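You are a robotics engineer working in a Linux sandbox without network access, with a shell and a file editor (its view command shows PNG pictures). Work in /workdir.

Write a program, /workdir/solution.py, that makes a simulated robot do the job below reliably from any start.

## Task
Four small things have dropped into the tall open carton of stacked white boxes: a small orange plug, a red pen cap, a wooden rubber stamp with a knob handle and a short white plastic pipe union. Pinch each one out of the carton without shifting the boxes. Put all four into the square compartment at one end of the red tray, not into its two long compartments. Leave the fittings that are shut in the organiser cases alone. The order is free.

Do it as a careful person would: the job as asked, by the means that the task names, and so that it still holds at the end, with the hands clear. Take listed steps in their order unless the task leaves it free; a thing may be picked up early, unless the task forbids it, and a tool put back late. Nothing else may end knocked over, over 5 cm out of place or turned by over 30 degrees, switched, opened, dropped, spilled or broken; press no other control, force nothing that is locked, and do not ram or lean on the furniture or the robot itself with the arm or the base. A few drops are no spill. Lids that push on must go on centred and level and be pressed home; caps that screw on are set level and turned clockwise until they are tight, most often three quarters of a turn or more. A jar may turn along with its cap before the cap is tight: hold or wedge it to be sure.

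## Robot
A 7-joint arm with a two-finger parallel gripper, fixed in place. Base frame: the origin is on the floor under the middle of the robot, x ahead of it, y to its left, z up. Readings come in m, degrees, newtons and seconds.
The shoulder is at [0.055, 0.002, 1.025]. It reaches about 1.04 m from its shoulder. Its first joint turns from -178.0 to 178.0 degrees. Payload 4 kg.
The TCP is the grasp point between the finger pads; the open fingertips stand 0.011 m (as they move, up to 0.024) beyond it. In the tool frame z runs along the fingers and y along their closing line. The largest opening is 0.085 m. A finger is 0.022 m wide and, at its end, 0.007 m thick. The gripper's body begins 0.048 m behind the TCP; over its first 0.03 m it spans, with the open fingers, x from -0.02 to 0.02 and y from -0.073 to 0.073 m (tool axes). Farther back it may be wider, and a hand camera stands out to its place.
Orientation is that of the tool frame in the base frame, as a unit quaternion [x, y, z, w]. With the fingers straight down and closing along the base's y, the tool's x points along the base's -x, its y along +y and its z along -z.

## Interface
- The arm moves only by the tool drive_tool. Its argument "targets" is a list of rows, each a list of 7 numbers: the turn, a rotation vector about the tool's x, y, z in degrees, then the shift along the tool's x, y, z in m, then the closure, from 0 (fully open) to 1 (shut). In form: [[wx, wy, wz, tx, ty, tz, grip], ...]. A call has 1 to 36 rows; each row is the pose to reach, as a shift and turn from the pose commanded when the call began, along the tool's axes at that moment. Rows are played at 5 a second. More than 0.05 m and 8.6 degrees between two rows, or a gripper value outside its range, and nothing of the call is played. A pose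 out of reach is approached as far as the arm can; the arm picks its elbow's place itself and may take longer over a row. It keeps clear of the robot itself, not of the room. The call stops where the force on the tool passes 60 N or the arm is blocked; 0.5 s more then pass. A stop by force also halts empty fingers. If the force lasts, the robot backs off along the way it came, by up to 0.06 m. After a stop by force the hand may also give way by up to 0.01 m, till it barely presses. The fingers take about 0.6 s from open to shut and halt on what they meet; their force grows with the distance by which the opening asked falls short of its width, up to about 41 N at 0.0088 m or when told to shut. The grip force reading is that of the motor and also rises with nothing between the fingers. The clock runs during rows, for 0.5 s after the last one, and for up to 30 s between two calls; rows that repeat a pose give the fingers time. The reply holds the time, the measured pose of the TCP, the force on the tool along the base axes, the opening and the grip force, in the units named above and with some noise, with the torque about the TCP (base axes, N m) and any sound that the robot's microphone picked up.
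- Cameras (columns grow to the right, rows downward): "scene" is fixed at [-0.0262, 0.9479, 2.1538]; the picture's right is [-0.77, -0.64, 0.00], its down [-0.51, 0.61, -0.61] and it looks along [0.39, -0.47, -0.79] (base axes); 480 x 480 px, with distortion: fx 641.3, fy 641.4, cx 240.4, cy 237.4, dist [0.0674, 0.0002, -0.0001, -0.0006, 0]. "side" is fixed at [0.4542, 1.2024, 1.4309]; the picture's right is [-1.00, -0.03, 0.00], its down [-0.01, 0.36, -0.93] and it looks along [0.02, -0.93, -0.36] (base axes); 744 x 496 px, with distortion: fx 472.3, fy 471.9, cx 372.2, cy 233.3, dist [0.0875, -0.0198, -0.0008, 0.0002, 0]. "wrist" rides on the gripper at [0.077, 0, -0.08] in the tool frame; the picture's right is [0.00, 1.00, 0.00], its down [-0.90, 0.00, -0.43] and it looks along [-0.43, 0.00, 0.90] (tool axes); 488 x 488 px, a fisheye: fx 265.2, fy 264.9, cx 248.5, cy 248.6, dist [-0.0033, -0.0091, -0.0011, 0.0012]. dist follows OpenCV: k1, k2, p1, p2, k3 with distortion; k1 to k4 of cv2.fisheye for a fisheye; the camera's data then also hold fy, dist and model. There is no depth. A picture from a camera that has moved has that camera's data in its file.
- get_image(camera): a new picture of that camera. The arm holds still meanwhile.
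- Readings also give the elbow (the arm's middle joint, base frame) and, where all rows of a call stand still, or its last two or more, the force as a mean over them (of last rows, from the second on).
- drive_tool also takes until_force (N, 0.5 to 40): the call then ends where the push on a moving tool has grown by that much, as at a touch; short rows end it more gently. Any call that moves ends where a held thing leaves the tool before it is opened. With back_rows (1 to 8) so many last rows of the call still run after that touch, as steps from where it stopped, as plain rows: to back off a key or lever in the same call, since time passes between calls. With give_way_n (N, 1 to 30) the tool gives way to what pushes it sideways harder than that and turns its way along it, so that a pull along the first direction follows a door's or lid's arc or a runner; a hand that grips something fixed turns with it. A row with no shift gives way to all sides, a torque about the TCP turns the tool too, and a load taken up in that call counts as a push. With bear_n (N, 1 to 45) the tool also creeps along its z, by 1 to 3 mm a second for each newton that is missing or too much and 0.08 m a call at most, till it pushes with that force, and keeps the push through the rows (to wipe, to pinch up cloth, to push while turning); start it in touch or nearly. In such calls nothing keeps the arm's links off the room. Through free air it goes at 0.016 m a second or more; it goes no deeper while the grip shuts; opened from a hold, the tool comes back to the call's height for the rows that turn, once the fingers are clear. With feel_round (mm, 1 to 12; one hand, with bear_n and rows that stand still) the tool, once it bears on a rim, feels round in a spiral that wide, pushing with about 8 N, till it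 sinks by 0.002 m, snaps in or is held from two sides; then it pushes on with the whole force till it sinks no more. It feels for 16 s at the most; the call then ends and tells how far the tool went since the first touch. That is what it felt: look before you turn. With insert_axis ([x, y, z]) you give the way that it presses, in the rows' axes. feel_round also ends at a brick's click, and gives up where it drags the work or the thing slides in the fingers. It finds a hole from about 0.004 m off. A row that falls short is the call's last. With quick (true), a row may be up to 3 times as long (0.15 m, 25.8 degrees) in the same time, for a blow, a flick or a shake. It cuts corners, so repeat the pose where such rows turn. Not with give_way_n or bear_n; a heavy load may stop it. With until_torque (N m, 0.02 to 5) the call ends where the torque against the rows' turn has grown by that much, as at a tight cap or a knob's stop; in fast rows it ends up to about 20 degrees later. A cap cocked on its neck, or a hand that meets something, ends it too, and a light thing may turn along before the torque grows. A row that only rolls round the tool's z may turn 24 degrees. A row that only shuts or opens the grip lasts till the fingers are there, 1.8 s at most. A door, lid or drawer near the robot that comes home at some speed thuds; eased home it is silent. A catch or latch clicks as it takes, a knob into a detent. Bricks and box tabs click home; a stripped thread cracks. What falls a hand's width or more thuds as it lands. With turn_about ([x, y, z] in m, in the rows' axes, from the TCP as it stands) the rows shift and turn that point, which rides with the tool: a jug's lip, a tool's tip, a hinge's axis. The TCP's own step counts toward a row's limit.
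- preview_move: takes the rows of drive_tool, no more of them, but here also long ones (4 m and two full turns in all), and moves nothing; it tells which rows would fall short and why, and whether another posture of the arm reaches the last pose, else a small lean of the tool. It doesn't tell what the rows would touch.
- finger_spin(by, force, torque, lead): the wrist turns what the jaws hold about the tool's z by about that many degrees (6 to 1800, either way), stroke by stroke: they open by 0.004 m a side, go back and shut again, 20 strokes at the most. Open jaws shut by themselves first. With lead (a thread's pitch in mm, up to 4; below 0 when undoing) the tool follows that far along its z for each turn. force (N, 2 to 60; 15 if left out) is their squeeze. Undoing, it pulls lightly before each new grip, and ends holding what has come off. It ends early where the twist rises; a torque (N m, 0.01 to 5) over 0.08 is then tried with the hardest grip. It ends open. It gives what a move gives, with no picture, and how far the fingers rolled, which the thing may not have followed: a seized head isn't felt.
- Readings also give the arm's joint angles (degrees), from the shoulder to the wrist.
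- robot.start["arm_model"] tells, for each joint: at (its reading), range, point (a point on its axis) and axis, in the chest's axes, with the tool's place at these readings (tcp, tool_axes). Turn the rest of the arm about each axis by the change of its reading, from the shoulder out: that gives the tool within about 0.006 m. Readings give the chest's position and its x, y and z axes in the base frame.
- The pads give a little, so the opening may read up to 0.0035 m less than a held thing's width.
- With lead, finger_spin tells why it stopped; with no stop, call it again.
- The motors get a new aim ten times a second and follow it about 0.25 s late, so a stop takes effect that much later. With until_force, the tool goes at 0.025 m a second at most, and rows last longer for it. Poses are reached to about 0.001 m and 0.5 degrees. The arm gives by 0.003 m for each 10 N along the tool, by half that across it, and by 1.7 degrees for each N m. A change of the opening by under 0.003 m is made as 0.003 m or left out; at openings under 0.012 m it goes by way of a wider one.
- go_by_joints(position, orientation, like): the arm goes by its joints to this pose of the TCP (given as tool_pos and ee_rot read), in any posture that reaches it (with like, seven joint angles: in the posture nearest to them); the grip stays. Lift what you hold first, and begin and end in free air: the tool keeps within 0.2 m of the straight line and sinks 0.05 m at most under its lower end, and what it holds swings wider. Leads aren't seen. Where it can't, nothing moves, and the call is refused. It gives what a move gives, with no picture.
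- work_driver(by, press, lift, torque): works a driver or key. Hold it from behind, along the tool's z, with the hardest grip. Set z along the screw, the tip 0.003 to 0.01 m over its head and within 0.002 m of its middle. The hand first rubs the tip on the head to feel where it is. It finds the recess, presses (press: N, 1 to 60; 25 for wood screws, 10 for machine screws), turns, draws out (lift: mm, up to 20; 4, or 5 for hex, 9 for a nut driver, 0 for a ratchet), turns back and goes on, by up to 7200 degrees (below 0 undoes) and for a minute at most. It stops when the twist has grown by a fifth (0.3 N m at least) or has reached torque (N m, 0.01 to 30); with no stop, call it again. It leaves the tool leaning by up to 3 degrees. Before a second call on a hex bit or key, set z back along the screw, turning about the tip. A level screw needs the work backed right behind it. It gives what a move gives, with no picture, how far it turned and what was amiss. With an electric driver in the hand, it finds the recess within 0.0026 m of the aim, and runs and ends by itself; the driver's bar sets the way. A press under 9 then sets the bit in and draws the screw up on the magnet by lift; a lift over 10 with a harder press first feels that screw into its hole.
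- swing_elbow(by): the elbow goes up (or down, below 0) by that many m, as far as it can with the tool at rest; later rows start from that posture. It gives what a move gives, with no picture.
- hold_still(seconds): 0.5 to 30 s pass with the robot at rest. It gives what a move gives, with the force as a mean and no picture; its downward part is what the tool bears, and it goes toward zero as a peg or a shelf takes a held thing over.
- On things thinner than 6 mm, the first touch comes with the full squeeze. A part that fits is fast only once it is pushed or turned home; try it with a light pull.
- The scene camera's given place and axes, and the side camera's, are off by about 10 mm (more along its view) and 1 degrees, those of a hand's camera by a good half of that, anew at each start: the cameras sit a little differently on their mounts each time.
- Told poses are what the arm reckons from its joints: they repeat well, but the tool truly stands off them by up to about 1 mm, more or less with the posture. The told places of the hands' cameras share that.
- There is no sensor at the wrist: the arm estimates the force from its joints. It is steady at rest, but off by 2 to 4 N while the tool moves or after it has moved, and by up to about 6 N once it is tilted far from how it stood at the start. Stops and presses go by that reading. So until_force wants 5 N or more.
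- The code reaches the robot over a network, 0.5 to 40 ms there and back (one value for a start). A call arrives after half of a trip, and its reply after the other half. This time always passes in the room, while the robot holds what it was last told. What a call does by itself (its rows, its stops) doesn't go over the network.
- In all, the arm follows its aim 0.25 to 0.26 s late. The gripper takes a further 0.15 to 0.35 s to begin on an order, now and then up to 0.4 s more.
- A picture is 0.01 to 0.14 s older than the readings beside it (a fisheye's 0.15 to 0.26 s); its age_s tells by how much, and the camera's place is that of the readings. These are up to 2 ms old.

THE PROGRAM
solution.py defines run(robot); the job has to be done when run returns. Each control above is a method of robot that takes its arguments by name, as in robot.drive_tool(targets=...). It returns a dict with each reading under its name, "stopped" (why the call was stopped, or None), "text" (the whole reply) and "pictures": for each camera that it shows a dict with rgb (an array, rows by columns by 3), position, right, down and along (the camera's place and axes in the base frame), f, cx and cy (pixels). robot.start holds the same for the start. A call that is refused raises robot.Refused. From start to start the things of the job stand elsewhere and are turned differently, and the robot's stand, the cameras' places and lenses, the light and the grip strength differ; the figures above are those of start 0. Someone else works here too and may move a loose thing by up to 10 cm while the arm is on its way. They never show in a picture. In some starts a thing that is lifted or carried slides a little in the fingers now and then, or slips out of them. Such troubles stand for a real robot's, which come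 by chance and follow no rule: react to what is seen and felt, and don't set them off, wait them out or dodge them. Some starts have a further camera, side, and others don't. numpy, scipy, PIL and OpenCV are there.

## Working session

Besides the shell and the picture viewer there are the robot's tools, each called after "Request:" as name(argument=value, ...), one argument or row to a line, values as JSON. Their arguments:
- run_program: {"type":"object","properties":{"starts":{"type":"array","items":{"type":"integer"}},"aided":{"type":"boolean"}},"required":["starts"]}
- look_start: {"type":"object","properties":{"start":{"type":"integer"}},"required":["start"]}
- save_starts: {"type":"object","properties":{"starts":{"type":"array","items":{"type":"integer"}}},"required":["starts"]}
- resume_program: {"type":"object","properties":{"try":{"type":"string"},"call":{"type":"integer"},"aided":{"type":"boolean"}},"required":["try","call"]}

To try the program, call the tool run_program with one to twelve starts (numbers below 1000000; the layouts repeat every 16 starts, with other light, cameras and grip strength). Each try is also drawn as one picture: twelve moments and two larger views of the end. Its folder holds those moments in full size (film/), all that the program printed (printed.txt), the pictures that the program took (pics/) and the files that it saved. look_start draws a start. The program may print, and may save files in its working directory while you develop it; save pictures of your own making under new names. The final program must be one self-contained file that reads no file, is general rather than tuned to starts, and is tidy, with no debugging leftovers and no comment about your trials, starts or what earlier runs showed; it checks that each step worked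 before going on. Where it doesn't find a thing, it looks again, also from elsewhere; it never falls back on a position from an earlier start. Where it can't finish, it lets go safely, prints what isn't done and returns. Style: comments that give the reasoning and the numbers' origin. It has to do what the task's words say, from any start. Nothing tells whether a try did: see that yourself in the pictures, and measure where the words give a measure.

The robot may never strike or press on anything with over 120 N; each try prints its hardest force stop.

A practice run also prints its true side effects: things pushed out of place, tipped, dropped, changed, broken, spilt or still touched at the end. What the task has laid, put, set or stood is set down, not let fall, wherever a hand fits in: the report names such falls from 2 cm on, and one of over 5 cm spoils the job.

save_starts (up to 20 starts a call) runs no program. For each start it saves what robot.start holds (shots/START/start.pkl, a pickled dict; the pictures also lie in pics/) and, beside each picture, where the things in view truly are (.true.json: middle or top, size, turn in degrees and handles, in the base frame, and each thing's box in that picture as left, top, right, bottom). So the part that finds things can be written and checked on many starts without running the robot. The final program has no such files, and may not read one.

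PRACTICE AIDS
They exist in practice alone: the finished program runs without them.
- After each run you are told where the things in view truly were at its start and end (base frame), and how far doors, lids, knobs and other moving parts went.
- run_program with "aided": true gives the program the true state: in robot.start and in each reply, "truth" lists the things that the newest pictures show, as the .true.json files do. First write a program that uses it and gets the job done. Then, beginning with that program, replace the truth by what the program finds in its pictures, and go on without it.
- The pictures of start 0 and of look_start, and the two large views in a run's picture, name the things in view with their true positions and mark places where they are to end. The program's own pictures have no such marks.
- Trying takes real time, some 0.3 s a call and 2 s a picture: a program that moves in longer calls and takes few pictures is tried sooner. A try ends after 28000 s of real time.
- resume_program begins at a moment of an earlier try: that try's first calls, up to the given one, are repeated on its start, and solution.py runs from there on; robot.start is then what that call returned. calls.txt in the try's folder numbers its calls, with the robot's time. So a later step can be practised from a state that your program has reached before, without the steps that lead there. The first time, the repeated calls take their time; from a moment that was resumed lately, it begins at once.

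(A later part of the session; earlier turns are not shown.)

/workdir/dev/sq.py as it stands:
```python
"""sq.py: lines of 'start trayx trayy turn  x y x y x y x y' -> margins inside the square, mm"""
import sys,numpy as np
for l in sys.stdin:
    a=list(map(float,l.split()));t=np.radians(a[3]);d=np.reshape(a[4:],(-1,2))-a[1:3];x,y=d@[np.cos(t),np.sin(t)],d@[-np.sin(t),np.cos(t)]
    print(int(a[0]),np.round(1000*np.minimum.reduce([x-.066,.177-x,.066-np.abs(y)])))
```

```bash
cd /workdir && cat src/6_find.py
```

```text
# -------------------------------------------------------------------------------------------- finding the models

def largest_red_patch(rgb):
    """Its middle pixel and its area."""
    hsv = to_hsv(rgb)
    _, _, stats, middles = cv2.connectedComponentsWithStats((coloured(hsv, RED) & (hsv[..., 2] > 25)).astype(np.uint8))
    areas = np.append(0, stats[1:, cv2.CC_STAT_AREA])
    return middles[areas.argmax()], areas.max()


class LevelEdges:
    """Votes of several views for level edges in the room. Only at an edge's true height do they fall together.

    A vote is a complex number with twice the edge's bearing as its angle, so that chance crossings cancel.
    """

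    def __init__(self, views, blur, colour=None):
        self.views, self.fields, self.sightings = views, [], []
        for view in views:
            places, normals, strengths = view.edges
            keep = view.free
            if colour:
                keep = keep * cv2.dilate(coloured(view.hsv, colour).astype(np.uint8), np.ones((5, 5)))
            kept = keep[view.cells(places)] > 0
            places, normals, strengths, rays = places[kept], normals[kept], strengths[kept], view.rays(places[kept])
            plane = np.cross(rays, view.rays(places + normals[:, ::-1] * [1, -1]))
            bearings = np.arctan2(plane[:, 0], -plane[:, 1])
            # The field has twice the picture's size, is scaled so that a clean edge peaks at 1, and is kept in bytes.
            field = np.zeros((*np.multiply(keep.shape, 2), 2), np.float32)
            np.add.at(field, tuple((2 * places + 1).astype(int).T[::-1]), strengths[:, None] * bearing(2 * bearings))
            field = cv2.GaussianBlur(field, (0, 0), 2 * blur) * np.float32(10 * blur)
            field /= np.maximum(np.linalg.norm(field, axis=2, keepdims=True), 1)
            free = cv2.resize(127 * view.free, None, fx=2, fy=2)
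            self.fields.append(np.dstack([(128.5 + 127 * field).astype(np.uint8), free]))
            self.sightings.append((rays, bearings))

    def points(self, frame, half, heights, step):
        """Give each edge pixel over a rectangle the one height at which the views agree best on a piece through it.

        Returns rows of x, y, z and bearing in the level frame, the mean vote, and the view's number.
        """
        rows = []
        for number, (view, (rays, bearings)) in enumerate(zip(self.views, self.sightings)):
            rays = rays @ frame.R
            slopes = rays[:, :2] / np.minimum(rays[:, 2:], -0.05)
            eye, numbers = frame.into(view.frame.p), np.full(len(rays), number)
            rows.append(np.c_[eye[:2] - eye[2] * slopes, slopes, bearings - heading_of(frame), numbers])
        rows = np.vstack(rows).astype(np.float32)
        rows = rows[np.any([(np.abs(rows[:, :2] + z * rows[:, 2:4]) < half).all(1) for z in heights[::8]], 0)]
        along, turned = bearing(rows[:, 4]), np.exp(-2j * rows[:, 4])
        shape, best, best_z = tuple(int(2 * h / step) for h in half[::-1]), np.zeros(len(rows)), np.zeros(len(rows))
        for z in heights:
            votes = np.pad(self.at(frame @ level_frame([-half[0], -half[1], z]), shape, step), 1)
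            cells = (rows[:, :2] + np.float32(z) * rows[:, 2:4] + np.float32(half)) / np.float32(step) + 1.5
            piece = cells + np.float32([-6, -3, 0, 3, 6])[:, None, None] * along
            piece = np.clip(piece, 0, shape[::-1]).astype(np.int32)
            vote = (votes[piece[..., 1], piece[..., 0]].mean(0) * turned).real
            best_z[vote > best], best = z, np.maximum(best, vote)
        return np.c_[rows[:, :2] + best_z[:, None] * rows[:, 2:4], best_z, rows[:, 4], best, rows[:, 5]]

    def at(self, origin, shape, step):
        """The mean vote on a grid (rows along y, columns along x) that begins at a level frame's origin."""
        # Every fourth point is projected; in between, the projection is as good as straight.
        rows, columns = (np.arange(0, n + 3, 4) * step for n in shape)
        coarse = origin.out(grid(rows, columns, [0])[:, [1, 0, 2]]).reshape(len(rows), len(columns), 3)
        total, nothing = np.zeros((*shape, 3), np.int16), (128, 128, 0)
        for view, field in zip(self.views, self.fields):
            pixels = cv2.warpAffine(2 * view.project(coarse) + 0.5, np.eye(2, 3) * 4, shape[::-1])
            total += cv2.remap(field, pixels, None, cv2.INTER_LINEAR, borderValue=nothing)
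        total = (total - len(self.views) * np.float32(nothing)) / np.float32(127)
        # One view more than there are keeps a place that few views show from looking sure.
        votes = (total[..., 0] + 1j * total[..., 1]) / (np.maximum(total[..., 2], min(3, len(self.views))) + 1)
        return votes * np.complex64(complex(*origin.R[0, :2]) ** 2)


def find_rectangles(edges, half, middles, reach):
    """Level rectangles of a known size within reach of any of the middles, best first; steps of 4 mm and 2 degrees."""
    step, rim = 0.004, rim_outline(half, 0.002)
    size = fft.next_fast_len(int(2 * (reach + np.hypot(*half)) / step))
    corners = [level_frame(middle - np.array([size, size, 0]) * step / 2) for middle in middles]
    votes = fft.fft2([edges.at(corner, (size, size), step) for corner in corners])
    best, best_yaw = np.zeros((2, *votes.shape), np.float32)
    for yaw in np.arange(0, np.pi, 2 * DEG):
        (x, y, _), tangents = np.round(rim.points @ yawed(yaw).T / step).astype(int).T, rim.tangents @ yawed(yaw).T
        stencil = np.zeros((size, size), np.complex64)
        np.add.at(stencil, (y, x), (tangents[:, 0] + 1j * tangents[:, 1]) ** 2 / len(x))
        scores = fft.ifft2(fft.fft2(stencil).conj() * votes).real
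        best_yaw[scores > best], best = yaw, np.maximum(best, scores)
    best *= np.hypot(*np.indices((size, size)) - size / 2) * step < reach
    peaks = np.argwhere((best == ndimage.maximum_filter(best, (1, 7, 7))) & (best > 0.7 * best.max()))
    return [corners[n] @ level_frame([column * step, row * step, 0], best_yaw[n, row, column])
            for n, row, column in sorted(peaks, key=lambda peak: -best[tuple(peak)])]


def level_edge(start, end, step):
    """An edge that shows from anywhere above it."""
    return straight_edge(start, end, [UP, -UP], step)


def rim_outline(half, step):
    corners = np.array([[1, 1, 0], [-1, 1, 0], [-1, -1, 0], [1, -1, 0]]) * [*half, 0]
    return joined([level_edge(a, b, step) for a, b in zip(corners, np.roll(corners, 1, 0))])


# Each divider's top shows as two edges, 6 mm apart.
DIVIDER_OUTLINE = joined(
    [level_edge([DIVIDER_X + s, -TRAY_HALF[1], DIVIDER_TOP], [DIVIDER_X + s, DIVIDER_END, DIVIDER_TOP], 0.004)
     for s in (-0.0035, 0.0027)]
    + [level_edge([-TRAY_HALF[0], y, DIVIDER_TOP], [DIVIDER_X, y, DIVIDER_TOP], 0.008) for y in (-0.0045, 0.002)])
TRAY_RIM, CARTON_RIM = (0.183, 0.073), (0.1355, 0.215)
# The share of an outline that has to lie on edges. Other straight edges can stand in for one side of a rectangle at
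# most. Less is asked of the carton, whose rim is a soft fold with cardboard on both sides of it.
TRAY_SURE, CARTON_SURE = 0.3, 0.15
TRAY_OUTLINE, CARTON_OUTLINE = rim_outline(TRAY_RIM, 0.004) + DIVIDER_OUTLINE, rim_outline(CARTON_RIM, 0.004)


def best_fit(outline, frames, views, solids, freedom):
    """Refine each of the frames; returns the one that then agrees best, and how well."""
    frames = [refine(outline, frame, views, solids, freedom) for frame in frames]
    return max(((frame, agreement(outline, frame, views, solids)[0]) for frame in frames),
               key=lambda item: item[1], default=(None, 0))


def find_tray(views, heights):
    """The rim is sought along the line of sight to the largest red patch; the dividers tell its ends apart."""
    view, (pixel, _) = max(((view, largest_red_patch(view.rgb)) for view in views), key=lambda item: item[1][1])
    ray = np.minimum(view.rays(pixel), [1, 1, -0.3])
    middles = view.frame.p + np.outer((heights - view.frame.p[2]) / ray[2], ray)
    rims = find_rectangles(LevelEdges(views, 1.6, RED), TRAY_RIM, middles, 0.15)[:3]
    tray, fit = best_fit(TRAY_OUTLINE, [rim @ level_frame([0, 0, 0], yaw) for rim in rims for yaw in (0, np.pi)],
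                         views, [], UPRIGHT if len(heights) > 1 else ON_FLOOR)
    if fit < TRAY_SURE:
        raise Trouble("the tray isn't in view")
    return tray


def find_carton(views, tray, shoulder):
    """The tray's bench gives the height of its rim. Other cartons may stand about, but not in the arm's reach."""
    middle = np.append(shoulder[:2], tray.p[2] + CARTON_HEIGHT - TRAY_HEIGHT)
    rims = find_rectangles(LevelEdges(views, 1.8, CARDBOARD), CARTON_RIM, [middle], 0.9)[:6]
    carton, fit = best_fit(CARTON_OUTLINE, rims, views, [], ON_FLOOR)
    if fit < CARTON_SURE:
        raise Trouble("the carton isn't in view")
    return carton


def linked(features):
    """Lists of the rows that hang together by steps shorter than 1."""
    pairs = cKDTree(features).query_pairs(1, output_type="ndarray")
    links = coo_matrix((np.ones(len(pairs)), pairs.T), shape=(len(features),) * 2)
    count, labels = connected_components(links, directed=False)
    return np.split(np.argsort(labels), np.cumsum(np.bincount(labels, minlength=count))[:-1])


def sure_points(rows, step):
    """The edge points with a fair vote and with like ones close round them."""
    rows = rows[rows[:, 4] > 0.3]
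    features = np.c_[rows[:, :3] / (2 * step), bearing(2 * rows[:, 3]) / 0.4]
    return rows[cKDTree(features).query_ball_point(features, 1, return_length=True) >= 7]


def block_under(rows, floor, inset=0.0):
    """The block that reaches from a floor up to some edge points, squared to their bearings."""
    frame = level_frame([0, 0, 0], np.angle(np.exp(4j * rows[:, 3]).sum()) / 4)
    low, high = np.percentile(frame.into(rows[:, :3]), [1, 99], axis=0)
    return block([*low[:2], floor], [*high[:2], np.median(rows[:, 2])]).within(frame).shrunk(inset)


def blocks_under(rows, everything, eyes, floor, step):
    """Blocks under the straight runs of edge points; runs that meet squarely at one height are one box's top."""
    runs = []
    for group in linked(np.c_[rows[:, :2] / (4 * step), rows[:, 2] / (2 * step), bearing(2 * rows[:, 3]) / 0.4]):
        run = rows[group]
        if len(run) < 20 or (np.bincount(run[:, 5].astype(int)) >= 4).sum() < 3:
            continue
        spread, axes = np.linalg.eigh(np.cov(run[:, :2].T))
        run[:, 3] = np.arctan2(axes[1, 1], axes[0, 1])
        if np.ptp(run[:, :2] @ axes[:, 1]) < 14 * step or spread[0] > (1.5 * step) ** 2:
            continue
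        # Now and then unrelated edges fall together in mid-air; other edges are then seen right through the block.
        curtain, through = block_under(run, floor, 3 * step), 0
        for number, eye in enumerate(eyes):
            points = everything[everything[:, 5] == number, :3]
            through += curtain.hides(eye, points - 8 * step * unit(points - eye)).sum()
        if through < 0.5 * len(run):
            runs.append(run)
    rows = np.vstack([run[::3] for run in runs] + [np.zeros((0, 6))])
    tops = linked(np.c_[rows[:, :2] / (15 * step), rows[:, 2] / (3 * step), bearing(4 * rows[:, 3]) / 0.25])
    return [block_under(rows[group], floor) for group in tops if len(group)]


def carton_edges(views, carton):
    """Level edges from 9 cm under the rim to 10 cm over it, in the carton's frame."""
    return sure_points(LevelEdges(views, 0.7).points(carton, np.add(CARTON_HALF, 0.004), np.arange(-0.09, 0.1, 0.0015),
                                                     0.001), 0.001)


def find_fill(rows):
    """The packed boxes' seams, and the line where they meet the walls, make the lowest level that is rich in edges."""
    levels = np.arange(-0.09, 0, 0.0005)
    counts = (np.abs(rows[:, 2] - levels[:, None]) < 0.002).sum(1)
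    if counts.max() < 100:
        raise Trouble("the boxes in the carton aren't to be seen")
    first = levels[np.argmax(counts > 0.5 * counts.max())]
    return rows[np.abs(rows[:, 2] - first - 0.001) < 0.004, 2].mean()


def find_boxes(rows, views, world):
    carton, things = world.carton, world.thing_solids()
    floor = world.fill - carton.p[2]
    tops = ((rows[:, 2] > floor + 0.012) & (distance_to(things, carton.out(rows[:, :3]), 0.01) > 0.005)
            & ((np.abs(rows[:, :2]) < np.subtract(CARTON_HALF, 0.012)).all(1)))
    blocks = blocks_under(rows[tops], rows, [carton.into(view.frame.p) for view in views], floor, 0.001)
    return [solid.within(carton) for solid in blocks]


def find_flaps(views, carton):
    """Each flap is taken to stand out as far as the pictures allow: till its end would cover what isn't cardboard."""
    body = block([*np.negative(CARTON_HALF), -CARTON_HEIGHT], [*CARTON_HALF, 0]).shrunk(0.003).within(carton)
    angles, found = np.arange(0, 91, 2) * DEG, []
    for hinge, half in map(flap_hinge, range(4)):
        flaps = carton @ hinge @ Frame(np.zeros(3), turn(np.outer(angles, [0, -1, 0])))
        end = grid([0], np.linspace(-0.8, 0.8, 9) * half, [-0.9 * FLAP_LENGTH, -0.95 * FLAP_LENGTH])
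        ends = flaps.out(end).reshape(-1, 3)
        seen = np.array([view.sees(ends, [body]) for view in views])
        other = seen & ~np.array([view.shows(ends, CARDBOARD) for view in views])
        share = other.sum(0).reshape(len(angles), -1).sum(1) / (seen.sum(0).reshape(len(angles), -1).sum(1) + 10)
        found.append(angles[np.argmax(np.append(np.minimum(share[1:], share[:-1]) > 0.06, True))])
    return found


def propose(kind, rest, spots, views, solids):
    """Score a resting pose on each of the spots of a floor, in all its turns; returns the best few."""
    outline, middles = thing_outline(kind), spots + rest.out([[0, 0, kind.height / 2]])
    seen = np.array([view.sees(middles, solids) for view in views])
    alike = seen & [view.shows(middles, COLOURS[kind]) for view in views]
    likely = np.flatnonzero(alike.any(0) & (alike.sum(0) >= 0.6 * seen.sum(0)))
    standing = abs(rest.R[2, 2]) > 0.98
    span = (180 if kind.base else 1) if standing else (180 if kind is UNION else 360)
    turns = Frame(np.zeros(3), yawed(np.arange(0, span, 12) * DEG)) @ rest
    scores = np.zeros((len(spots), len(turns.R)))
    # Within a tile of 4 cm the same pieces of the outline show. The five views that show most of it are enough.
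    tiles = np.unique(spots[likely] // 0.04, axis=0, return_inverse=True)[1]
    for tile in np.unique(tiles):
        members = likely[tiles == tile]
        centre, chosen = spots[members].mean(0), np.argsort(-seen[:, members].sum(1), kind="stable")[:5]
        for number in chosen[seen[np.ix_(chosen, members)].any(1)]:
            view = views[number]
            scale = max(1.2, 0.002 * view.focal[0] / np.linalg.norm(view.frame.p - centre))
            for index in range(len(turns.R)):
                points, tangents = outline.seen_from(view.frame.p - centre, turns[index])
                points, tangents = points[::len(points) // 40 + 1], tangents[::len(points) // 40 + 1]
                _, fit, chance = view.match(view.project(spots[members, None] + points),
                                            view.across(centre + points, tangents), scale)
                scores[members, index] += (fit - chance).mean(1) * seen[number, members]
        scores[members] /= seen[np.ix_(chosen, members)].sum(0)[:, None] + 1
    # Of a lying thing, the ends are easily mixed up, so one spot may come again with another turn.
    found, axes = [], turns.R[..., 2]
    while len(found) < (4 if standing else 10) and scores.max(initial=0) > 0.03:
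        spot, index = np.unravel_index(scores.argmax(), scores.shape)
        found.append(level_frame(spots[spot]) @ turns[index])
        scores[np.ix_(np.linalg.norm(spots - spots[spot], axis=1) < 0.012, axes @ axes[index] > np.cos(50 * DEG))] = 0
    return found


# The share of a thing's outline that has to lie on edges, beyond chance. It can't be set much higher, as creases and
# edges between like colours (the white union before white boxes) make up half of an outline and hardly show.
SURE = 0.3
CLEAR = 0.37    # the grain of a wooden bench can pass for a large thing up to this


def judge(kind, frame, views, solids):
    """How well a thing's edges and colour fit at a place. Its core has to show, and mustn't lie inside anything."""
    core = frame.out((kind.points[::5] - [0, 0, kind.height / 2]) * 0.6 + [0, 0, kind.height / 2])
    if distance_to(solids, core, 0.001).min() < -0.002:
        return 0.0
    seen = np.array([view.sees(core, solids) for view in views])
    alike = seen & [view.shows(core, COLOURS[kind]) for view in views]
    return (agreement(thing_outline(kind), frame, views, solids)[0] * min(1, seen.mean(1).max() / 0.3)
            * min(1, (alike.sum() + 1) / (0.6 * seen.sum() + 1)))


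def stands_out(kind, frame, views, solids):
    """The share of a thing's outline that lies on edges of its own; as a rule that is over half of all that fits.

    A crease of the tray runs on past a thing and lies along one side of it. So an edge counts only where it is gone
    a thing's length further on, and as far as edges on the other side make up for it.
    """
    total, count = 0.0, 0
    for view in views:
        points, tangents = showing(thing_outline(kind), frame, view, solids)
        slid = points + np.multiply.outer([0, -1, 1], (kind.height + 0.005) * tangents)
        pixels, normals = view.project(slid), view.across(slid, tangents)
        _, fit, chance = view.match(pixels, normals, 1.0)
        own = (fit[0] - chance[0]) * (1 - fit[1:].max(0))
        sides = np.sign(((pixels[0] - view.project(kind.middle(frame))) * normals[0]).sum(1))
        total, count = total + own.sum() - np.linalg.norm(own * sides @ normals[0]), count + len(points)
    return total / (count + 10)


def well_in_view(kind, frame, views, solids):
    """Whether half of a thing's outline would show in one of the views."""
    outline = thing_outline(kind)
    return any(len(showing(outline, frame, view, solids)[0]) > 0.5 * len(outline.seen_from(view.frame.p, frame)[0])
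               for view in views)


def settle(kind, frame, views, solids):
    """Refine a thing's place. Only a tour of the carton tells its height better than its floor does, as a rule."""
    outline, freedom = thing_outline(kind), ON_FLOOR if len(views) < 6 else UPRIGHT

    def better(old, start, freedom, scales, by):
        new = refine(outline, start, views, solids, freedom, scales)
        return max(old, (new, judge(kind, new, views, solids)), key=lambda item: item[1] + by * (item is old))

    best = better((frame, -1), frame, freedom, (5, 3, 2, 1.4, 1), 0)
    if 0.18 < best[1] < 0.45:
        # A thin wall has two edges, and the fit may have taken the one for the other.
        for aside in 0.0025 * bearing(np.arange(4) * np.pi / 2):
            best = better(best, Frame(best[0].p + [*aside, 0], best[0].R), freedom, (1.4, 1), 0.01)
    # What fits poorly may rest on something else, or lean on it.
    for freedom, by in ((UPRIGHT, 0.04), (FREE, 0.06)):
        if 0.12 < best[1] < 0.4 and len(views) >= 3:
            best = better(best, best[0], freedom, (5, 4, 3, 2, 1.4, 1), by)
    return best


# A lying plug is level where its flange has dropped into a gap, as between the packed boxes and the carton's wall.
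SUNK_PLUG = Frame(np.array([-PLUG.height / 2, 0, PLUG.profile[2][0]]), turn([0, np.pi / 2, 0]))


def find_thing(kind, spots, views, solids, tray):
    """A thing's best place on one of the spots, and its fit. It is sought lying only if it doesn't clearly stand."""
    best = None, 0
    for rest in kind.rests + [SUNK_PLUG] * (kind is PLUG):
        for frame in propose(kind, rest, spots, views, solids):
            if best[1] < 0.45:
                frame, fit = settle(kind, frame, views, solids)
                # Down by the tray colour tells little, so there the edges have to tell more.
                if fit > best[1] and frame.p[2] < tray.p[2]:
                    fit = min(fit, 2 * stands_out(kind, frame, views, solids))
                best = max(best, (frame, fit), key=lambda item: item[1])
        if best[1] > 0.42:
            break
    return best


def find_clutter(points, world, shoulder):
    """A block under each measured point round the tray and the carton that is higher than the bench.

    Smooth and clear surfaces give no points, so each one stands for a hand's length of ground beside and behind it.
    A point with no two others near it is more likely a false match.
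    """
    gap, beyond = distance_to(world.floors() + world.fixtures(), points, 0.04), world.beyond(points)[0]
    off_robot = np.linalg.norm(points[:, :2] - shoulder[:2], axis=1) > 0.2
    points = points[(gap > 0.03) & (beyond > 0.02) & (beyond < 0.18) & off_robot]
    points = points[np.argsort(-points[:, 2])]
    points = points[np.unique(points[:, :2] // 0.03, axis=0, return_index=True)[1]]
    points = points[(np.linalg.norm(points[:, None, :2] - points[:, :2], axis=2) < 0.16).sum(1) > 2]
    return [block([-min(0.02, far - 0.015), -0.16, world.bench], [0.25, 0.16, z]).within(level_frame([x, y, 0], out))
            for (x, y, z), far, out in zip(points, *world.beyond(points))]
```

Request:
run_program(
  starts=[110,111,63,16,21,26,27],
)

```text
start 110: the program ran to its end; ended at 306 s after 149 calls; force stops 0; side effects: none; picture: runs/030_start110/film.png
truly, at the start (base frame, m): pipe plug middle [0.601, 0.318, 1.163], turned -135.0 degrees; parts tray middle [0.382, 0.552, 0.926], turned -135.0 degrees; rubber stamp middle [0.477, 0.209, 1.192], turned -45.0 degrees; marker cap middle [0.506, 0.271, 1.174], turned -135.0 degrees; pipe union middle [0.688, 0.274, 1.193], turned 98.0 degrees; right tall carton flap middle [0.526, 0.075, 1.117], turned to 262.0 degrees (shut 0.0, open 190.0); hose kit box middle [0.521, 0.207, 1.108], turned -140.0 degrees; relay box middle [0.591, 0.138, 1.176], turned -131.0 degrees; diode box middle [0.594, 0.118, 1.212], turned -129.0 degrees; hose kit box middle [0.655, 0.046, 1.11], turned -140.0 degrees; breaker box middle [0.686, 0.017, 1.171], turned -140.0 degrees; level sender box middle [0.652, 0.164, 1.177], turned -126.0 degrees; tall carton middle [0.638, 0.168, 1.035], turned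 -135.0 degrees; lamp box middle [0.703, 0.028, 1.202], turned -53.0 degrees; solenoid box middle [0.664, 0.173, 1.218], turned -122.0 degrees; front tall carton flap middle [0.475, 0.359, 1.117], turned to 243.5 degrees (shut 0.0, open 190.0)
truly, at the end (base frame, m): pipe plug middle [0.281, 0.448, 0.896], turned -117.0 degrees; parts tray middle [0.382, 0.552, 0.926], turned -135.0 degrees; rubber stamp middle [0.333, 0.45, 0.925], turned 55.0 degrees; marker cap middle [0.318, 0.486, 0.907], turned -118.0 degrees; pipe union middle [0.28, 0.496, 0.926], turned -163.0 degrees; front tall carton flap middle [0.475, 0.359, 1.117], turned to 243.6 degrees (shut 0.0, open 190.0); right taped organiser latch middle [0.617, 0.714, 0.969], turned to -0.0 degrees (shut 0.0, open 75.0); right flat organiser latch middle [0.587, 0.713, 0.892], turned to -0.0 degrees (shut 0.0, open 75.0); hose kit box middle [0.521, 0.207, 1.108], turned -140.0 degrees; hose kit box middle [0.622, 0.291, 1.108], turned -140.0 degrees
truly, parts that move: right tall carton flap turns from 0 (shut) to 190 (open) degrees: 262 at the start, 262 to 262 on the way, 262 at the end; front tall carton flap turns from 0 (shut) to 190 (open) degrees: 243.5 at the start, 243.5 to 243.6 on the way, 243.6 at the end; back tall carton flap turns from 0 (shut) to 190 (open) degrees: 262 at the start, 262 to 262 on the way, 262 at the end; left tall carton flap turns from 0 (shut) to 190 (open) degrees: 256 at the start, 256 to 256.1 on the way, 256.1 at the end; right taped organiser latch turns from 0 (shut) to 75 (open) degrees: -0 at the start, -0 to -0 on the way, -0 at the end; right flat organiser latch turns from 0 (shut) to 75 (open) degrees: -0 at the start, -0 to -0 on the way, -0 at the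 end
All four things are in the square compartment.

start 111: the program ran to its end; ended at 310 s after 151 calls; force stops 0; side effects: none; picture: runs/030_start111/film.png
truly, at the start (base frame, m): pipe plug middle [0.636, 0.424, 1.163], turned -135.0 degrees; parts tray middle [0.417, 0.658, 0.926], turned -135.0 degrees; rubber stamp middle [0.513, 0.315, 1.192], turned -45.0 degrees; marker cap middle [0.542, 0.377, 1.174], turned -135.0 degrees; pipe union middle [0.701, 0.401, 1.193], turned -37.0 degrees; right tall carton flap middle [0.561, 0.181, 1.117], turned to 262.0 degrees (shut 0.0, open 190.0); diode box middle [0.629, 0.224, 1.212], turned -129.0 degrees; hose kit box middle [0.556, 0.313, 1.108], turned -140.0 degrees; relay box middle [0.626, 0.245, 1.176], turned -131.0 degrees; hose kit box middle [0.691, 0.152, 1.11], turned -140.0 degrees; breaker box middle [0.721, 0.123, 1.171], turned -140.0 degrees; lamp box middle [0.739, 0.134, 1.202], turned -53.0 degrees; level sender box middle [0.688, 0.27, 1.177], turned -126.0 degrees; tall carton middle [0.673, 0.274, 1.035], turned -135.0 degrees; solenoid box middle [0.699, 0.279, 1.218], turned -122.0 degrees; front tall carton flap middle [0.51, 0.465, 1.117], turned to 243.5 degrees (shut 0.0, open 190.0)
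truly, at the end (base frame, m): pipe plug middle [0.355, 0.591, 0.896], turned -137.0 degrees; parts tray middle [0.417, 0.658, 0.926], turned -135.0 degrees; rubber stamp middle [0.312, 0.608, 0.925], turned 44.0 degrees; marker cap middle [0.325, 0.569, 0.907], turned -120.0 degrees; pipe union middle [0.36, 0.546, 0.926], turned -109.0 degrees; front tall carton flap middle [0.51, 0.465, 1.117], turned to 243.6 degrees (shut 0.0, open 190.0); hose kit box middle [0.556, 0.313, 1.108], turned -140.0 degrees; hose kit box middle [0.656, 0.397, 1.108], turned -140.0 degrees
truly, parts that move: right tall carton flap turns from 0 (shut) to 190 (open) degrees: 262 at the start, 262 to 262 on the way, 262 at the end; front tall carton flap turns from 0 (shut) to 190 (open) degrees: 243.5 at the start, 243.5 to 243.6 on the way, 243.6 at the end; left tall carton flap turns from 0 (shut) to 190 (open) degrees: 256 at the start, 256 to 256 on the way, 256 at the end; back tall carton flap turns from 0 (shut) to 190 (open) degrees: 262 at the start, 262 to 262 on the way, 262 at the end; right taped organiser latch turns from 0 (shut) to 75 (open) degrees: -0 at the start, -0 to -0 on the way, -0 at the end; right flat organiser latch turns from 0 (shut) to 75 (open) degrees: -0 at the start, -0 to -0 on the way, -0 at the end
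All four things are in the square compartment.

start 63: the program ran to its end; ended at 303 s after 151 calls; force stops 0; side effects: none; picture: runs/030_start63/film.png
truly, at the start (base frame, m): pipe plug middle [0.636, 0.424, 1.163], turned -135.0 degrees; parts tray middle [0.417, 0.658, 0.926], turned -135.0 degrees; rubber stamp middle [0.513, 0.315, 1.192], turned -45.0 degrees; marker cap middle [0.542, 0.377, 1.174], turned -135.0 degrees; pipe union middle [0.701, 0.401, 1.193], turned -37.0 degrees; right tall carton flap middle [0.561, 0.181, 1.117], turned to 262.0 degrees (shut 0.0, open 190.0); diode box middle [0.629, 0.224, 1.212], turned -129.0 degrees; hose kit box middle [0.556, 0.313, 1.108], turned -140.0 degrees; relay box middle [0.626, 0.245, 1.176], turned -131.0 degrees; hose kit box middle [0.691, 0.152, 1.11], turned -140.0 degrees; breaker box middle [0.721, 0.123, 1.171], turned -140.0 degrees; lamp box middle [0.739, 0.134, 1.202], turned -53.0 degrees; level sender box middle [0.688, 0.27, 1.177], turned -126.0 degrees; tall carton middle [0.673, 0.274, 1.035], turned -135.0 degrees; solenoid box middle [0.699, 0.279, 1.218], turned -122.0 degrees; front tall carton flap middle [0.51, 0.465, 1.117], turned to 243.5 degrees (shut 0.0, open 190.0)
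truly, at the end (base frame, m): pipe plug middle [0.356, 0.591, 0.896], turned -134.0 degrees; parts tray middle [0.417, 0.658, 0.926], turned -135.0 degrees; rubber stamp middle [0.315, 0.606, 0.925], turned 43.0 degrees; marker cap middle [0.327, 0.572, 0.907], turned -50.0 degrees; pipe union middle [0.361, 0.547, 0.926], turned -104.0 degrees; front tall carton flap middle [0.51, 0.465, 1.117], turned to 243.6 degrees (shut 0.0, open 190.0); hose kit box middle [0.556, 0.313, 1.108], turned -140.0 degrees; hose kit box middle [0.656, 0.397, 1.108], turned -140.0 degrees
truly, parts that move: right tall carton flap turns from 0 (shut) to 190 (open) degrees: 262 at the start, 262 to 262 on the way, 262 at the end; front tall carton flap turns from 0 (shut) to 190 (open) degrees: 243.5 at the start, 243.5 to 243.6 on the way, 243.6 at the end; left tall carton flap turns from 0 (shut) to 190 (open) degrees: 256 at the start, 256 to 256 on the way, 256 at the end; back tall carton flap turns from 0 (shut) to 190 (open) degrees: 262 at the start, 262 to 262 on the way, 262 at the end; right taped organiser latch turns from 0 (shut) to 75 (open) degrees: -0 at the start, -0 to -0 on the way, -0 at the end; right flat organiser latch turns from 0 (shut) to 75 (open) degrees: -0 at the start, -0 to -0 on the way, -0 at the end
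All four things are in the square compartment.

start 16: the program ran to its end; ended at 328 s after 164 calls; force stops 0; side effects: none; picture: runs/030_start16/film.png
truly, at the start (base frame, m): pipe plug middle [0.601, 0.389, 1.163], turned -135.0 degrees; parts tray middle [0.419, 0.523, 0.926], turned 55.0 degrees; rubber stamp middle [0.477, 0.279, 1.192], turned -45.0 degrees; marker cap middle [0.506, 0.342, 1.174], turned -135.0 degrees; pipe union middle [0.676, 0.355, 1.193], turned 95.0 degrees; right tall carton flap middle [0.526, 0.145, 1.117], turned to 262.0 degrees (shut 0.0, open 190.0); diode box middle [0.594, 0.189, 1.212], turned -129.0 degrees; relay box middle [0.591, 0.209, 1.176], turned -131.0 degrees; hose kit box middle [0.521, 0.278, 1.108], turned -140.0 degrees; hose kit box middle [0.655, 0.117, 1.11], turned -140.0 degrees; breaker box middle [0.686, 0.088, 1.171], turned -140.0 degrees; lamp box middle [0.703, 0.098, 1.202], turned -53.0 degrees; level sender box middle [0.652, 0.234, 1.177], turned -126.0 degrees; tall carton middle [0.638, 0.239, 1.035], turned -135.0 degrees; solenoid box middle [0.664, 0.244, 1.218], turned -122.0 degrees; front tall carton flap middle [0.475, 0.43, 1.117], turned to 243.5 degrees (shut 0.0, open 190.0)
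truly, at the end (base frame, m): pipe plug middle [0.521, 0.622, 0.896], turned -76.0 degrees; parts tray middle [0.419, 0.523, 0.926], turned 55.0 degrees; rubber stamp middle [0.5, 0.585, 0.925], turned -58.0 degrees; marker cap middle [0.476, 0.622, 0.907], turned -87.0 degrees; pipe union middle [0.488, 0.656, 0.926], turned 137.0 degrees; front tall carton flap middle [0.475, 0.43, 1.117], turned to 243.6 degrees (shut 0.0, open 190.0); right taped organiser latch middle [0.617, 0.784, 0.969], turned to -0.0 degrees (shut 0.0, open 75.0); hose kit box middle [0.62, 0.361, 1.108], turned -140.0 degrees; right flat organiser latch middle [0.587, 0.784, 0.892], turned to -0.0 degrees (shut 0.0, open 75.0); hose kit box middle [0.521, 0.278, 1.108], turned -140.0 degrees; hose barb middle [0.708, 0.697, 0.926], turned -116.0 degrees; hex nut middle [0.716, 0.636, 0.87], turned -133.0 degrees; hose barb middle [0.755, 0.573, 0.874], turned -125.0 degrees
truly, parts that move: right tall carton flap turns from 0 (shut) to 190 (open) degrees: 262 at the start, 262 to 262 on the way, 262 at the end; front tall carton flap turns from 0 (shut) to 190 (open) degrees: 243.5 at the start, 243.5 to 243.6 on the way, 243.6 at the end; back tall carton flap turns from 0 (shut) to 190 (open) degrees: 262 at the start, 262 to 262 on the way, 262 at the end; left tall carton flap turns from 0 (shut) to 190 (open) degrees: 256 at the start, 256 to 256 on the way, 256 at the end; right taped organiser latch turns from 0 (shut) to 75 (open) degrees: -0 at the start, -0 to -0 on the way, -0 at the end; right grey organiser latch turns from 0 (shut) to 75 (open) degrees: -0 at the start, -0 to -0 on the way, -0 at the end; right scuffed organiser latch turns from 0 (shut) to 75 (open)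 degrees: -0 at the start, -0 to -0 on the way, -0 at the end; right flat organiser latch turns from 0 (shut) to 75 (open) degrees: -0 at the start, -0 to -0 on the way, -0 at the end
the orange plug has gone from its place; looking again
All four things are in the square compartment.

start 21: the program ran to its end; ended at 303 s after 157 calls; force stops 0; side effects: none; picture: runs/030_start21/film.png
truly, at the start (base frame, m): pipe plug middle [0.566, 0.283, 1.163], turned -45.0 degrees; parts tray middle [0.332, 0.064, 0.926], turned -45.0 degrees; rubber stamp middle [0.675, 0.159, 1.192], turned 45.0 degrees; marker cap middle [0.613, 0.188, 1.174], turned -45.0 degrees; pipe union middle [0.627, 0.389, 1.193], turned 70.0 degrees; front tall carton flap middle [0.525, 0.156, 1.117], turned to 243.5 degrees (shut 0.0, open 190.0); hose kit box middle [0.677, 0.202, 1.108], turned -50.0 degrees; hose kit box middle [0.593, 0.302, 1.108], turned -50.0 degrees; right tall carton flap middle [0.809, 0.207, 1.117], turned to 262.0 degrees (shut 0.0, open 190.0); relay box middle [0.745, 0.273, 1.176], turned -41.0 degrees
truly, at the end (base frame, m): pipe plug middle [0.398, 0.003, 0.896], turned 62.0 degrees; parts tray middle [0.332, 0.064, 0.926], turned -45.0 degrees; rubber stamp middle [0.409, -0.047, 0.925], turned -78.0 degrees; marker cap middle [0.443, -0.034, 0.907], turned -94.0 degrees; pipe union middle [0.438, 0.011, 0.926], turned 70.0 degrees; front tall carton flap middle [0.525, 0.157, 1.117], turned to 243.6 degrees (shut 0.0, open 190.0); hose kit box middle [0.677, 0.202, 1.108], turned -50.0 degrees; hose kit box middle [0.593, 0.302, 1.108], turned -50.0 degrees; relay box middle [0.745, 0.273, 1.176], turned -41.0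 degrees; right tall carton flap middle [0.809, 0.207, 1.117], turned to 262.0 degrees (shut 0.0, open 190.0); diode box middle [0.766, 0.275, 1.212], turned -39.0 degrees; level sender box middle [0.72, 0.334, 1.177], turned -36.0 degrees; tall carton middle [0.716, 0.32, 1.035], turned -45.0 degrees; solenoid box middle [0.71, 0.346, 1.218], turned -32.0 degrees; left tall carton flap middle [0.616, 0.438, 1.114], turned to 256.0 degrees (shut 0.0, open 190.0); right taped organiser latch middle [0.17, 0.299, 0.969], turned to -0.0 degrees (shut 0.0, open 75.0)
truly, parts that move: front tall carton flap turns from 0 (shut) to 190 (open) degrees: 243.5 at the start, 243.5 to 243.6 on the way, 243.6 at the end; right tall carton flap turns from 0 (shut) to 190 (open) degrees: 262 at the start, 262 to 262 on the way, 262 at the end; right grey organiser latch turns from 0 (shut) to 75 (open) degrees: -0 at the start, -0 to -0 on the way, -0 at the end; left tall carton flap turns from 0 (shut) to 190 (open) degrees: 256 at the start, 256 to 256 on the way, 256 at the end; right scuffed organiser latch turns from 0 (shut) to 75 (open) degrees: -0 at the start, -0 to -0 on the way, -0 at the end; right taped organiser latch turns from 0 (shut) to 75 (open) degrees: -0 at the start, -0 to -0 on the way, -0 at the end; right flat organiser latch turns from 0 (shut) to 75 (open) degrees: -0 at the start, -0 to -0 on the way, -0 at the end
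All four things are in the square compartment.

start 26: the program ran to its end; ended at 320 s after 147 calls; force stops 0; side effects: none; picture: runs/030_start26/film.png
truly, at the start (base frame, m): pipe plug middle [0.636, 0.354, 1.163], turned -135.0 degrees; parts tray middle [0.436, 0.529, 0.926], turned -145.0 degrees; rubber stamp middle [0.513, 0.244, 1.192], turned -45.0 degrees; marker cap middle [0.542, 0.307, 1.174], turned -135.0 degrees; pipe union middle [0.729, 0.293, 1.193], turned -63.0 degrees; right tall carton flap middle [0.561, 0.11, 1.117], turned to 262.0 degrees (shut 0.0, open 190.0); hose kit box middle [0.556, 0.242, 1.108], turned -140.0 degrees; diode box middle [0.629, 0.154, 1.212], turned -129.0 degrees; relay box middle [0.626, 0.174, 1.176], turned -131.0 degrees; hose kit box middle [0.691, 0.081, 1.11], turned -140.0 degrees; breaker box middle [0.721, 0.052, 1.171], turned -140.0 degrees; level sender box middle [0.688, 0.199, 1.177], turned -126.0 degrees; lamp box middle [0.739, 0.063, 1.202], turned -53.0 degrees; tall carton middle [0.673, 0.204, 1.035], turned -135.0 degrees; solenoid box middle [0.699, 0.209, 1.218], turned -122.0 degrees; front tall carton flap middle [0.51, 0.394, 1.117], turned to 243.5 degrees (shut 0.0, open 190.0)
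truly, at the end (base frame, m): pipe plug middle [0.365, 0.475, 0.896], turned -139.0 degrees; parts tray middle [0.436, 0.529, 0.926], turned -145.0 degrees; rubber stamp middle [0.306, 0.484, 0.925], turned 44.0 degrees; marker cap middle [0.315, 0.446, 0.907], turned 32.0 degrees; pipe union middle [0.354, 0.433, 0.926], turned -169.0 degrees; front tall carton flap middle [0.51, 0.394, 1.117], turned to 243.6 degrees (shut 0.0, open 190.0); hose kit box middle [0.556, 0.242, 1.108], turned -140.0 degrees; hose kit box middle [0.656, 0.326, 1.108], turned -140.0 degrees; right taped organiser latch middle [0.653, 0.749, 0.969], turned to -0.0 degrees (shut 0.0, open 75.0); right flat organiser latch middle [0.623, 0.749, 0.892], turned to -0.0 degrees (shut 0.0, open 75.0)
truly, parts that move: right tall carton flap turns from 0 (shut) to 190 (open) degrees: 262 at the start, 262 to 262 on the way, 262 at the end; front tall carton flap turns from 0 (shut) to 190 (open) degrees: 243.5 at the start, 243.5 to 243.6 on the way, 243.6 at the end; back tall carton flap turns from 0 (shut) to 190 (open) degrees: 262 at the start, 262 to 262 on the way, 262 at the end; left tall carton flap turns from 0 (shut) to 190 (open) degrees: 256 at the start, 256 to 256 on the way, 256 at the end; right taped organiser latch turns from 0 (shut) to 75 (open) degrees: -0 at the start, -0 to -0 on the way, -0 at the end; right flat organiser latch turns from 0 (shut) to 75 (open) degrees: -0 at the start, -0 to -0 on the way, -0 at the end
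All four things are in the square compartment.

start 27: the program ran to its end; ended at 295 s after 147 calls; force stops 0; side effects: none; picture: runs/030_start27/film.png
truly, at the start (base frame, m): pipe plug middle [0.672, 0.318, 1.163], turned -135.0 degrees; parts tray middle [0.455, 0.528, 0.926], turned -1.0 degrees; rubber stamp middle [0.549, 0.223, 1.192], turned -37.0 degrees; marker cap middle [0.577, 0.271, 1.174], turned -135.0 degrees; pipe union middle [0.75, 0.277, 1.193], turned -99.0 degrees; right tall carton flap middle [0.596, 0.075, 1.117], turned to 262.0 degrees (shut 0.0, open 190.0); hose kit box middle [0.591, 0.207, 1.108], turned -140.0 degrees; relay box middle [0.662, 0.138, 1.176], turned -131.0 degrees; diode box middle [0.664, 0.118, 1.212], turned -129.0 degrees; hose kit box middle [0.726, 0.046, 1.11], turned -140.0 degrees; breaker box middle [0.757, 0.017, 1.171], turned -140.0 degrees; level sender box middle [0.723, 0.164, 1.177], turned -126.0 degrees; tall carton middle [0.709, 0.168, 1.035], turned -135.0 degrees; lamp box middle [0.774, 0.028, 1.202], turned -53.0 degrees; front tall carton flap middle [0.545, 0.359, 1.117], turned to 243.5 degrees (shut 0.0, open 190.0); solenoid box middle [0.735, 0.173, 1.218], turned -122.0 degrees
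truly, at the end (base frame, m): pipe plug middle [0.609, 0.534, 0.896], turned -162.0 degrees; parts tray middle [0.455, 0.528, 0.926], turned -1.0 degrees; rubber stamp middle [0.559, 0.501, 0.925], turned -61.0 degrees; marker cap middle [0.584, 0.52, 0.907], turned 158.0 degrees; pipe union middle [0.565, 0.56, 0.926], turned -56.0 degrees; front tall carton flap middle [0.545, 0.359, 1.117], turned to 243.6 degrees (shut 0.0, open 190.0); hose kit box middle [0.691, 0.291, 1.108], turned -140.0 degrees; hose kit box middle [0.591, 0.207, 1.108], turned -140.0 degrees; right taped organiser latch middle [0.688, 0.714, 0.969], turned to -0.0 degrees (shut 0.0, open 75.0); relay box middle [0.662, 0.138, 1.176], turned -131.0 degrees; level sender box middle [0.723, 0.164, 1.177], turned -126.0 degrees; right flat organiser latch middle [0.658, 0.713, 0.892], turned to -0.0 degrees (shut 0.0, open 75.0); tall carton middle [0.709, 0.168, 1.035], turned -135.0 degrees; left tall carton flap middle [0.827, 0.268, 1.114], turned to 256.0 degrees (shut 0.0, open 190.0); solenoid box middle [0.735, 0.173, 1.218], turned -122.0 degrees; hose barb middle [0.779, 0.626, 0.926], turned -116.0 degrees
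truly, parts that move: right tall carton flap turns from 0 (shut) to 190 (open) degrees: 262 at the start, 262 to 262 on the way, 262 at the end; front tall carton flap turns from 0 (shut) to 190 (open) degrees: 243.5 at the start, 243.5 to 243.6 on the way, 243.6 at the end; left tall carton flap turns from 0 (shut) to 190 (open) degrees: 256 at the start, 256 to 256 on the way, 256 at the end; back tall carton flap turns from 0 (shut) to 190 (open) degrees: 262 at the start, 262 to 262 on the way, 262 at the end; right taped organiser latch turns from 0 (shut) to 75 (open) degrees: -0 at the start, -0 to -0 on the way, -0 at the end; right grey organiser latch turns from 0 (shut) to 75 (open) degrees: -0 at the start, -0 to -0 on the way, -0 at the end; right scuffed organiser latch turns from 0 (shut) to 75 (open) degrees: -0 at the start, -0 to -0 on the way, -0 at the end; right flat organiser latch turns from 0 (shut) to 75 (open) degrees: -0 at the start, -0 to -0 on the way, -0 at the end
All four things are in the square compartment.
```

```bash
cd /workdir && python dev/sq.py <<'E'
110 0.382 0.552 -135 0.281 0.448 0.333 0.45 0.318 0.486 0.28 0.496
111 0.417 0.658 -135 0.355 0.591 0.312 0.608 0.325 0.569 0.36 0.546
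63 0.417 0.658 -135 0.356 0.591 0.315 0.606 0.327 0.572 0.361 0.547
16 0.419 0.523 55 0.521 0.622 0.5 0.585 0.476 0.622 0.488 0.656
21 0.332 0.064 -45 0.398 0.003 0.409 -0.047 0.443 -0.034 0.438 0.011
26 0.436 0.529 -145 0.365 0.475 0.306 0.484 0.315 0.446 0.354 0.433
27 0.455 0.528 -1 0.609 0.534 0.559 0.501 0.584 0.52 0.565 0.56
E
ls runs | wc -l; du -sh runs
```

```text
110 [32. 29. 26. 33.]
111 [25. 27. 49. 27.]
63 [25. 31. 53. 27.]
16 [37. 31. 48. 28.]
21 [24. 42. 29. 29.]
26 [23. 28. 30. 34.]
27 [23. 38. 48. 32.]
121
7.3G	runs
```

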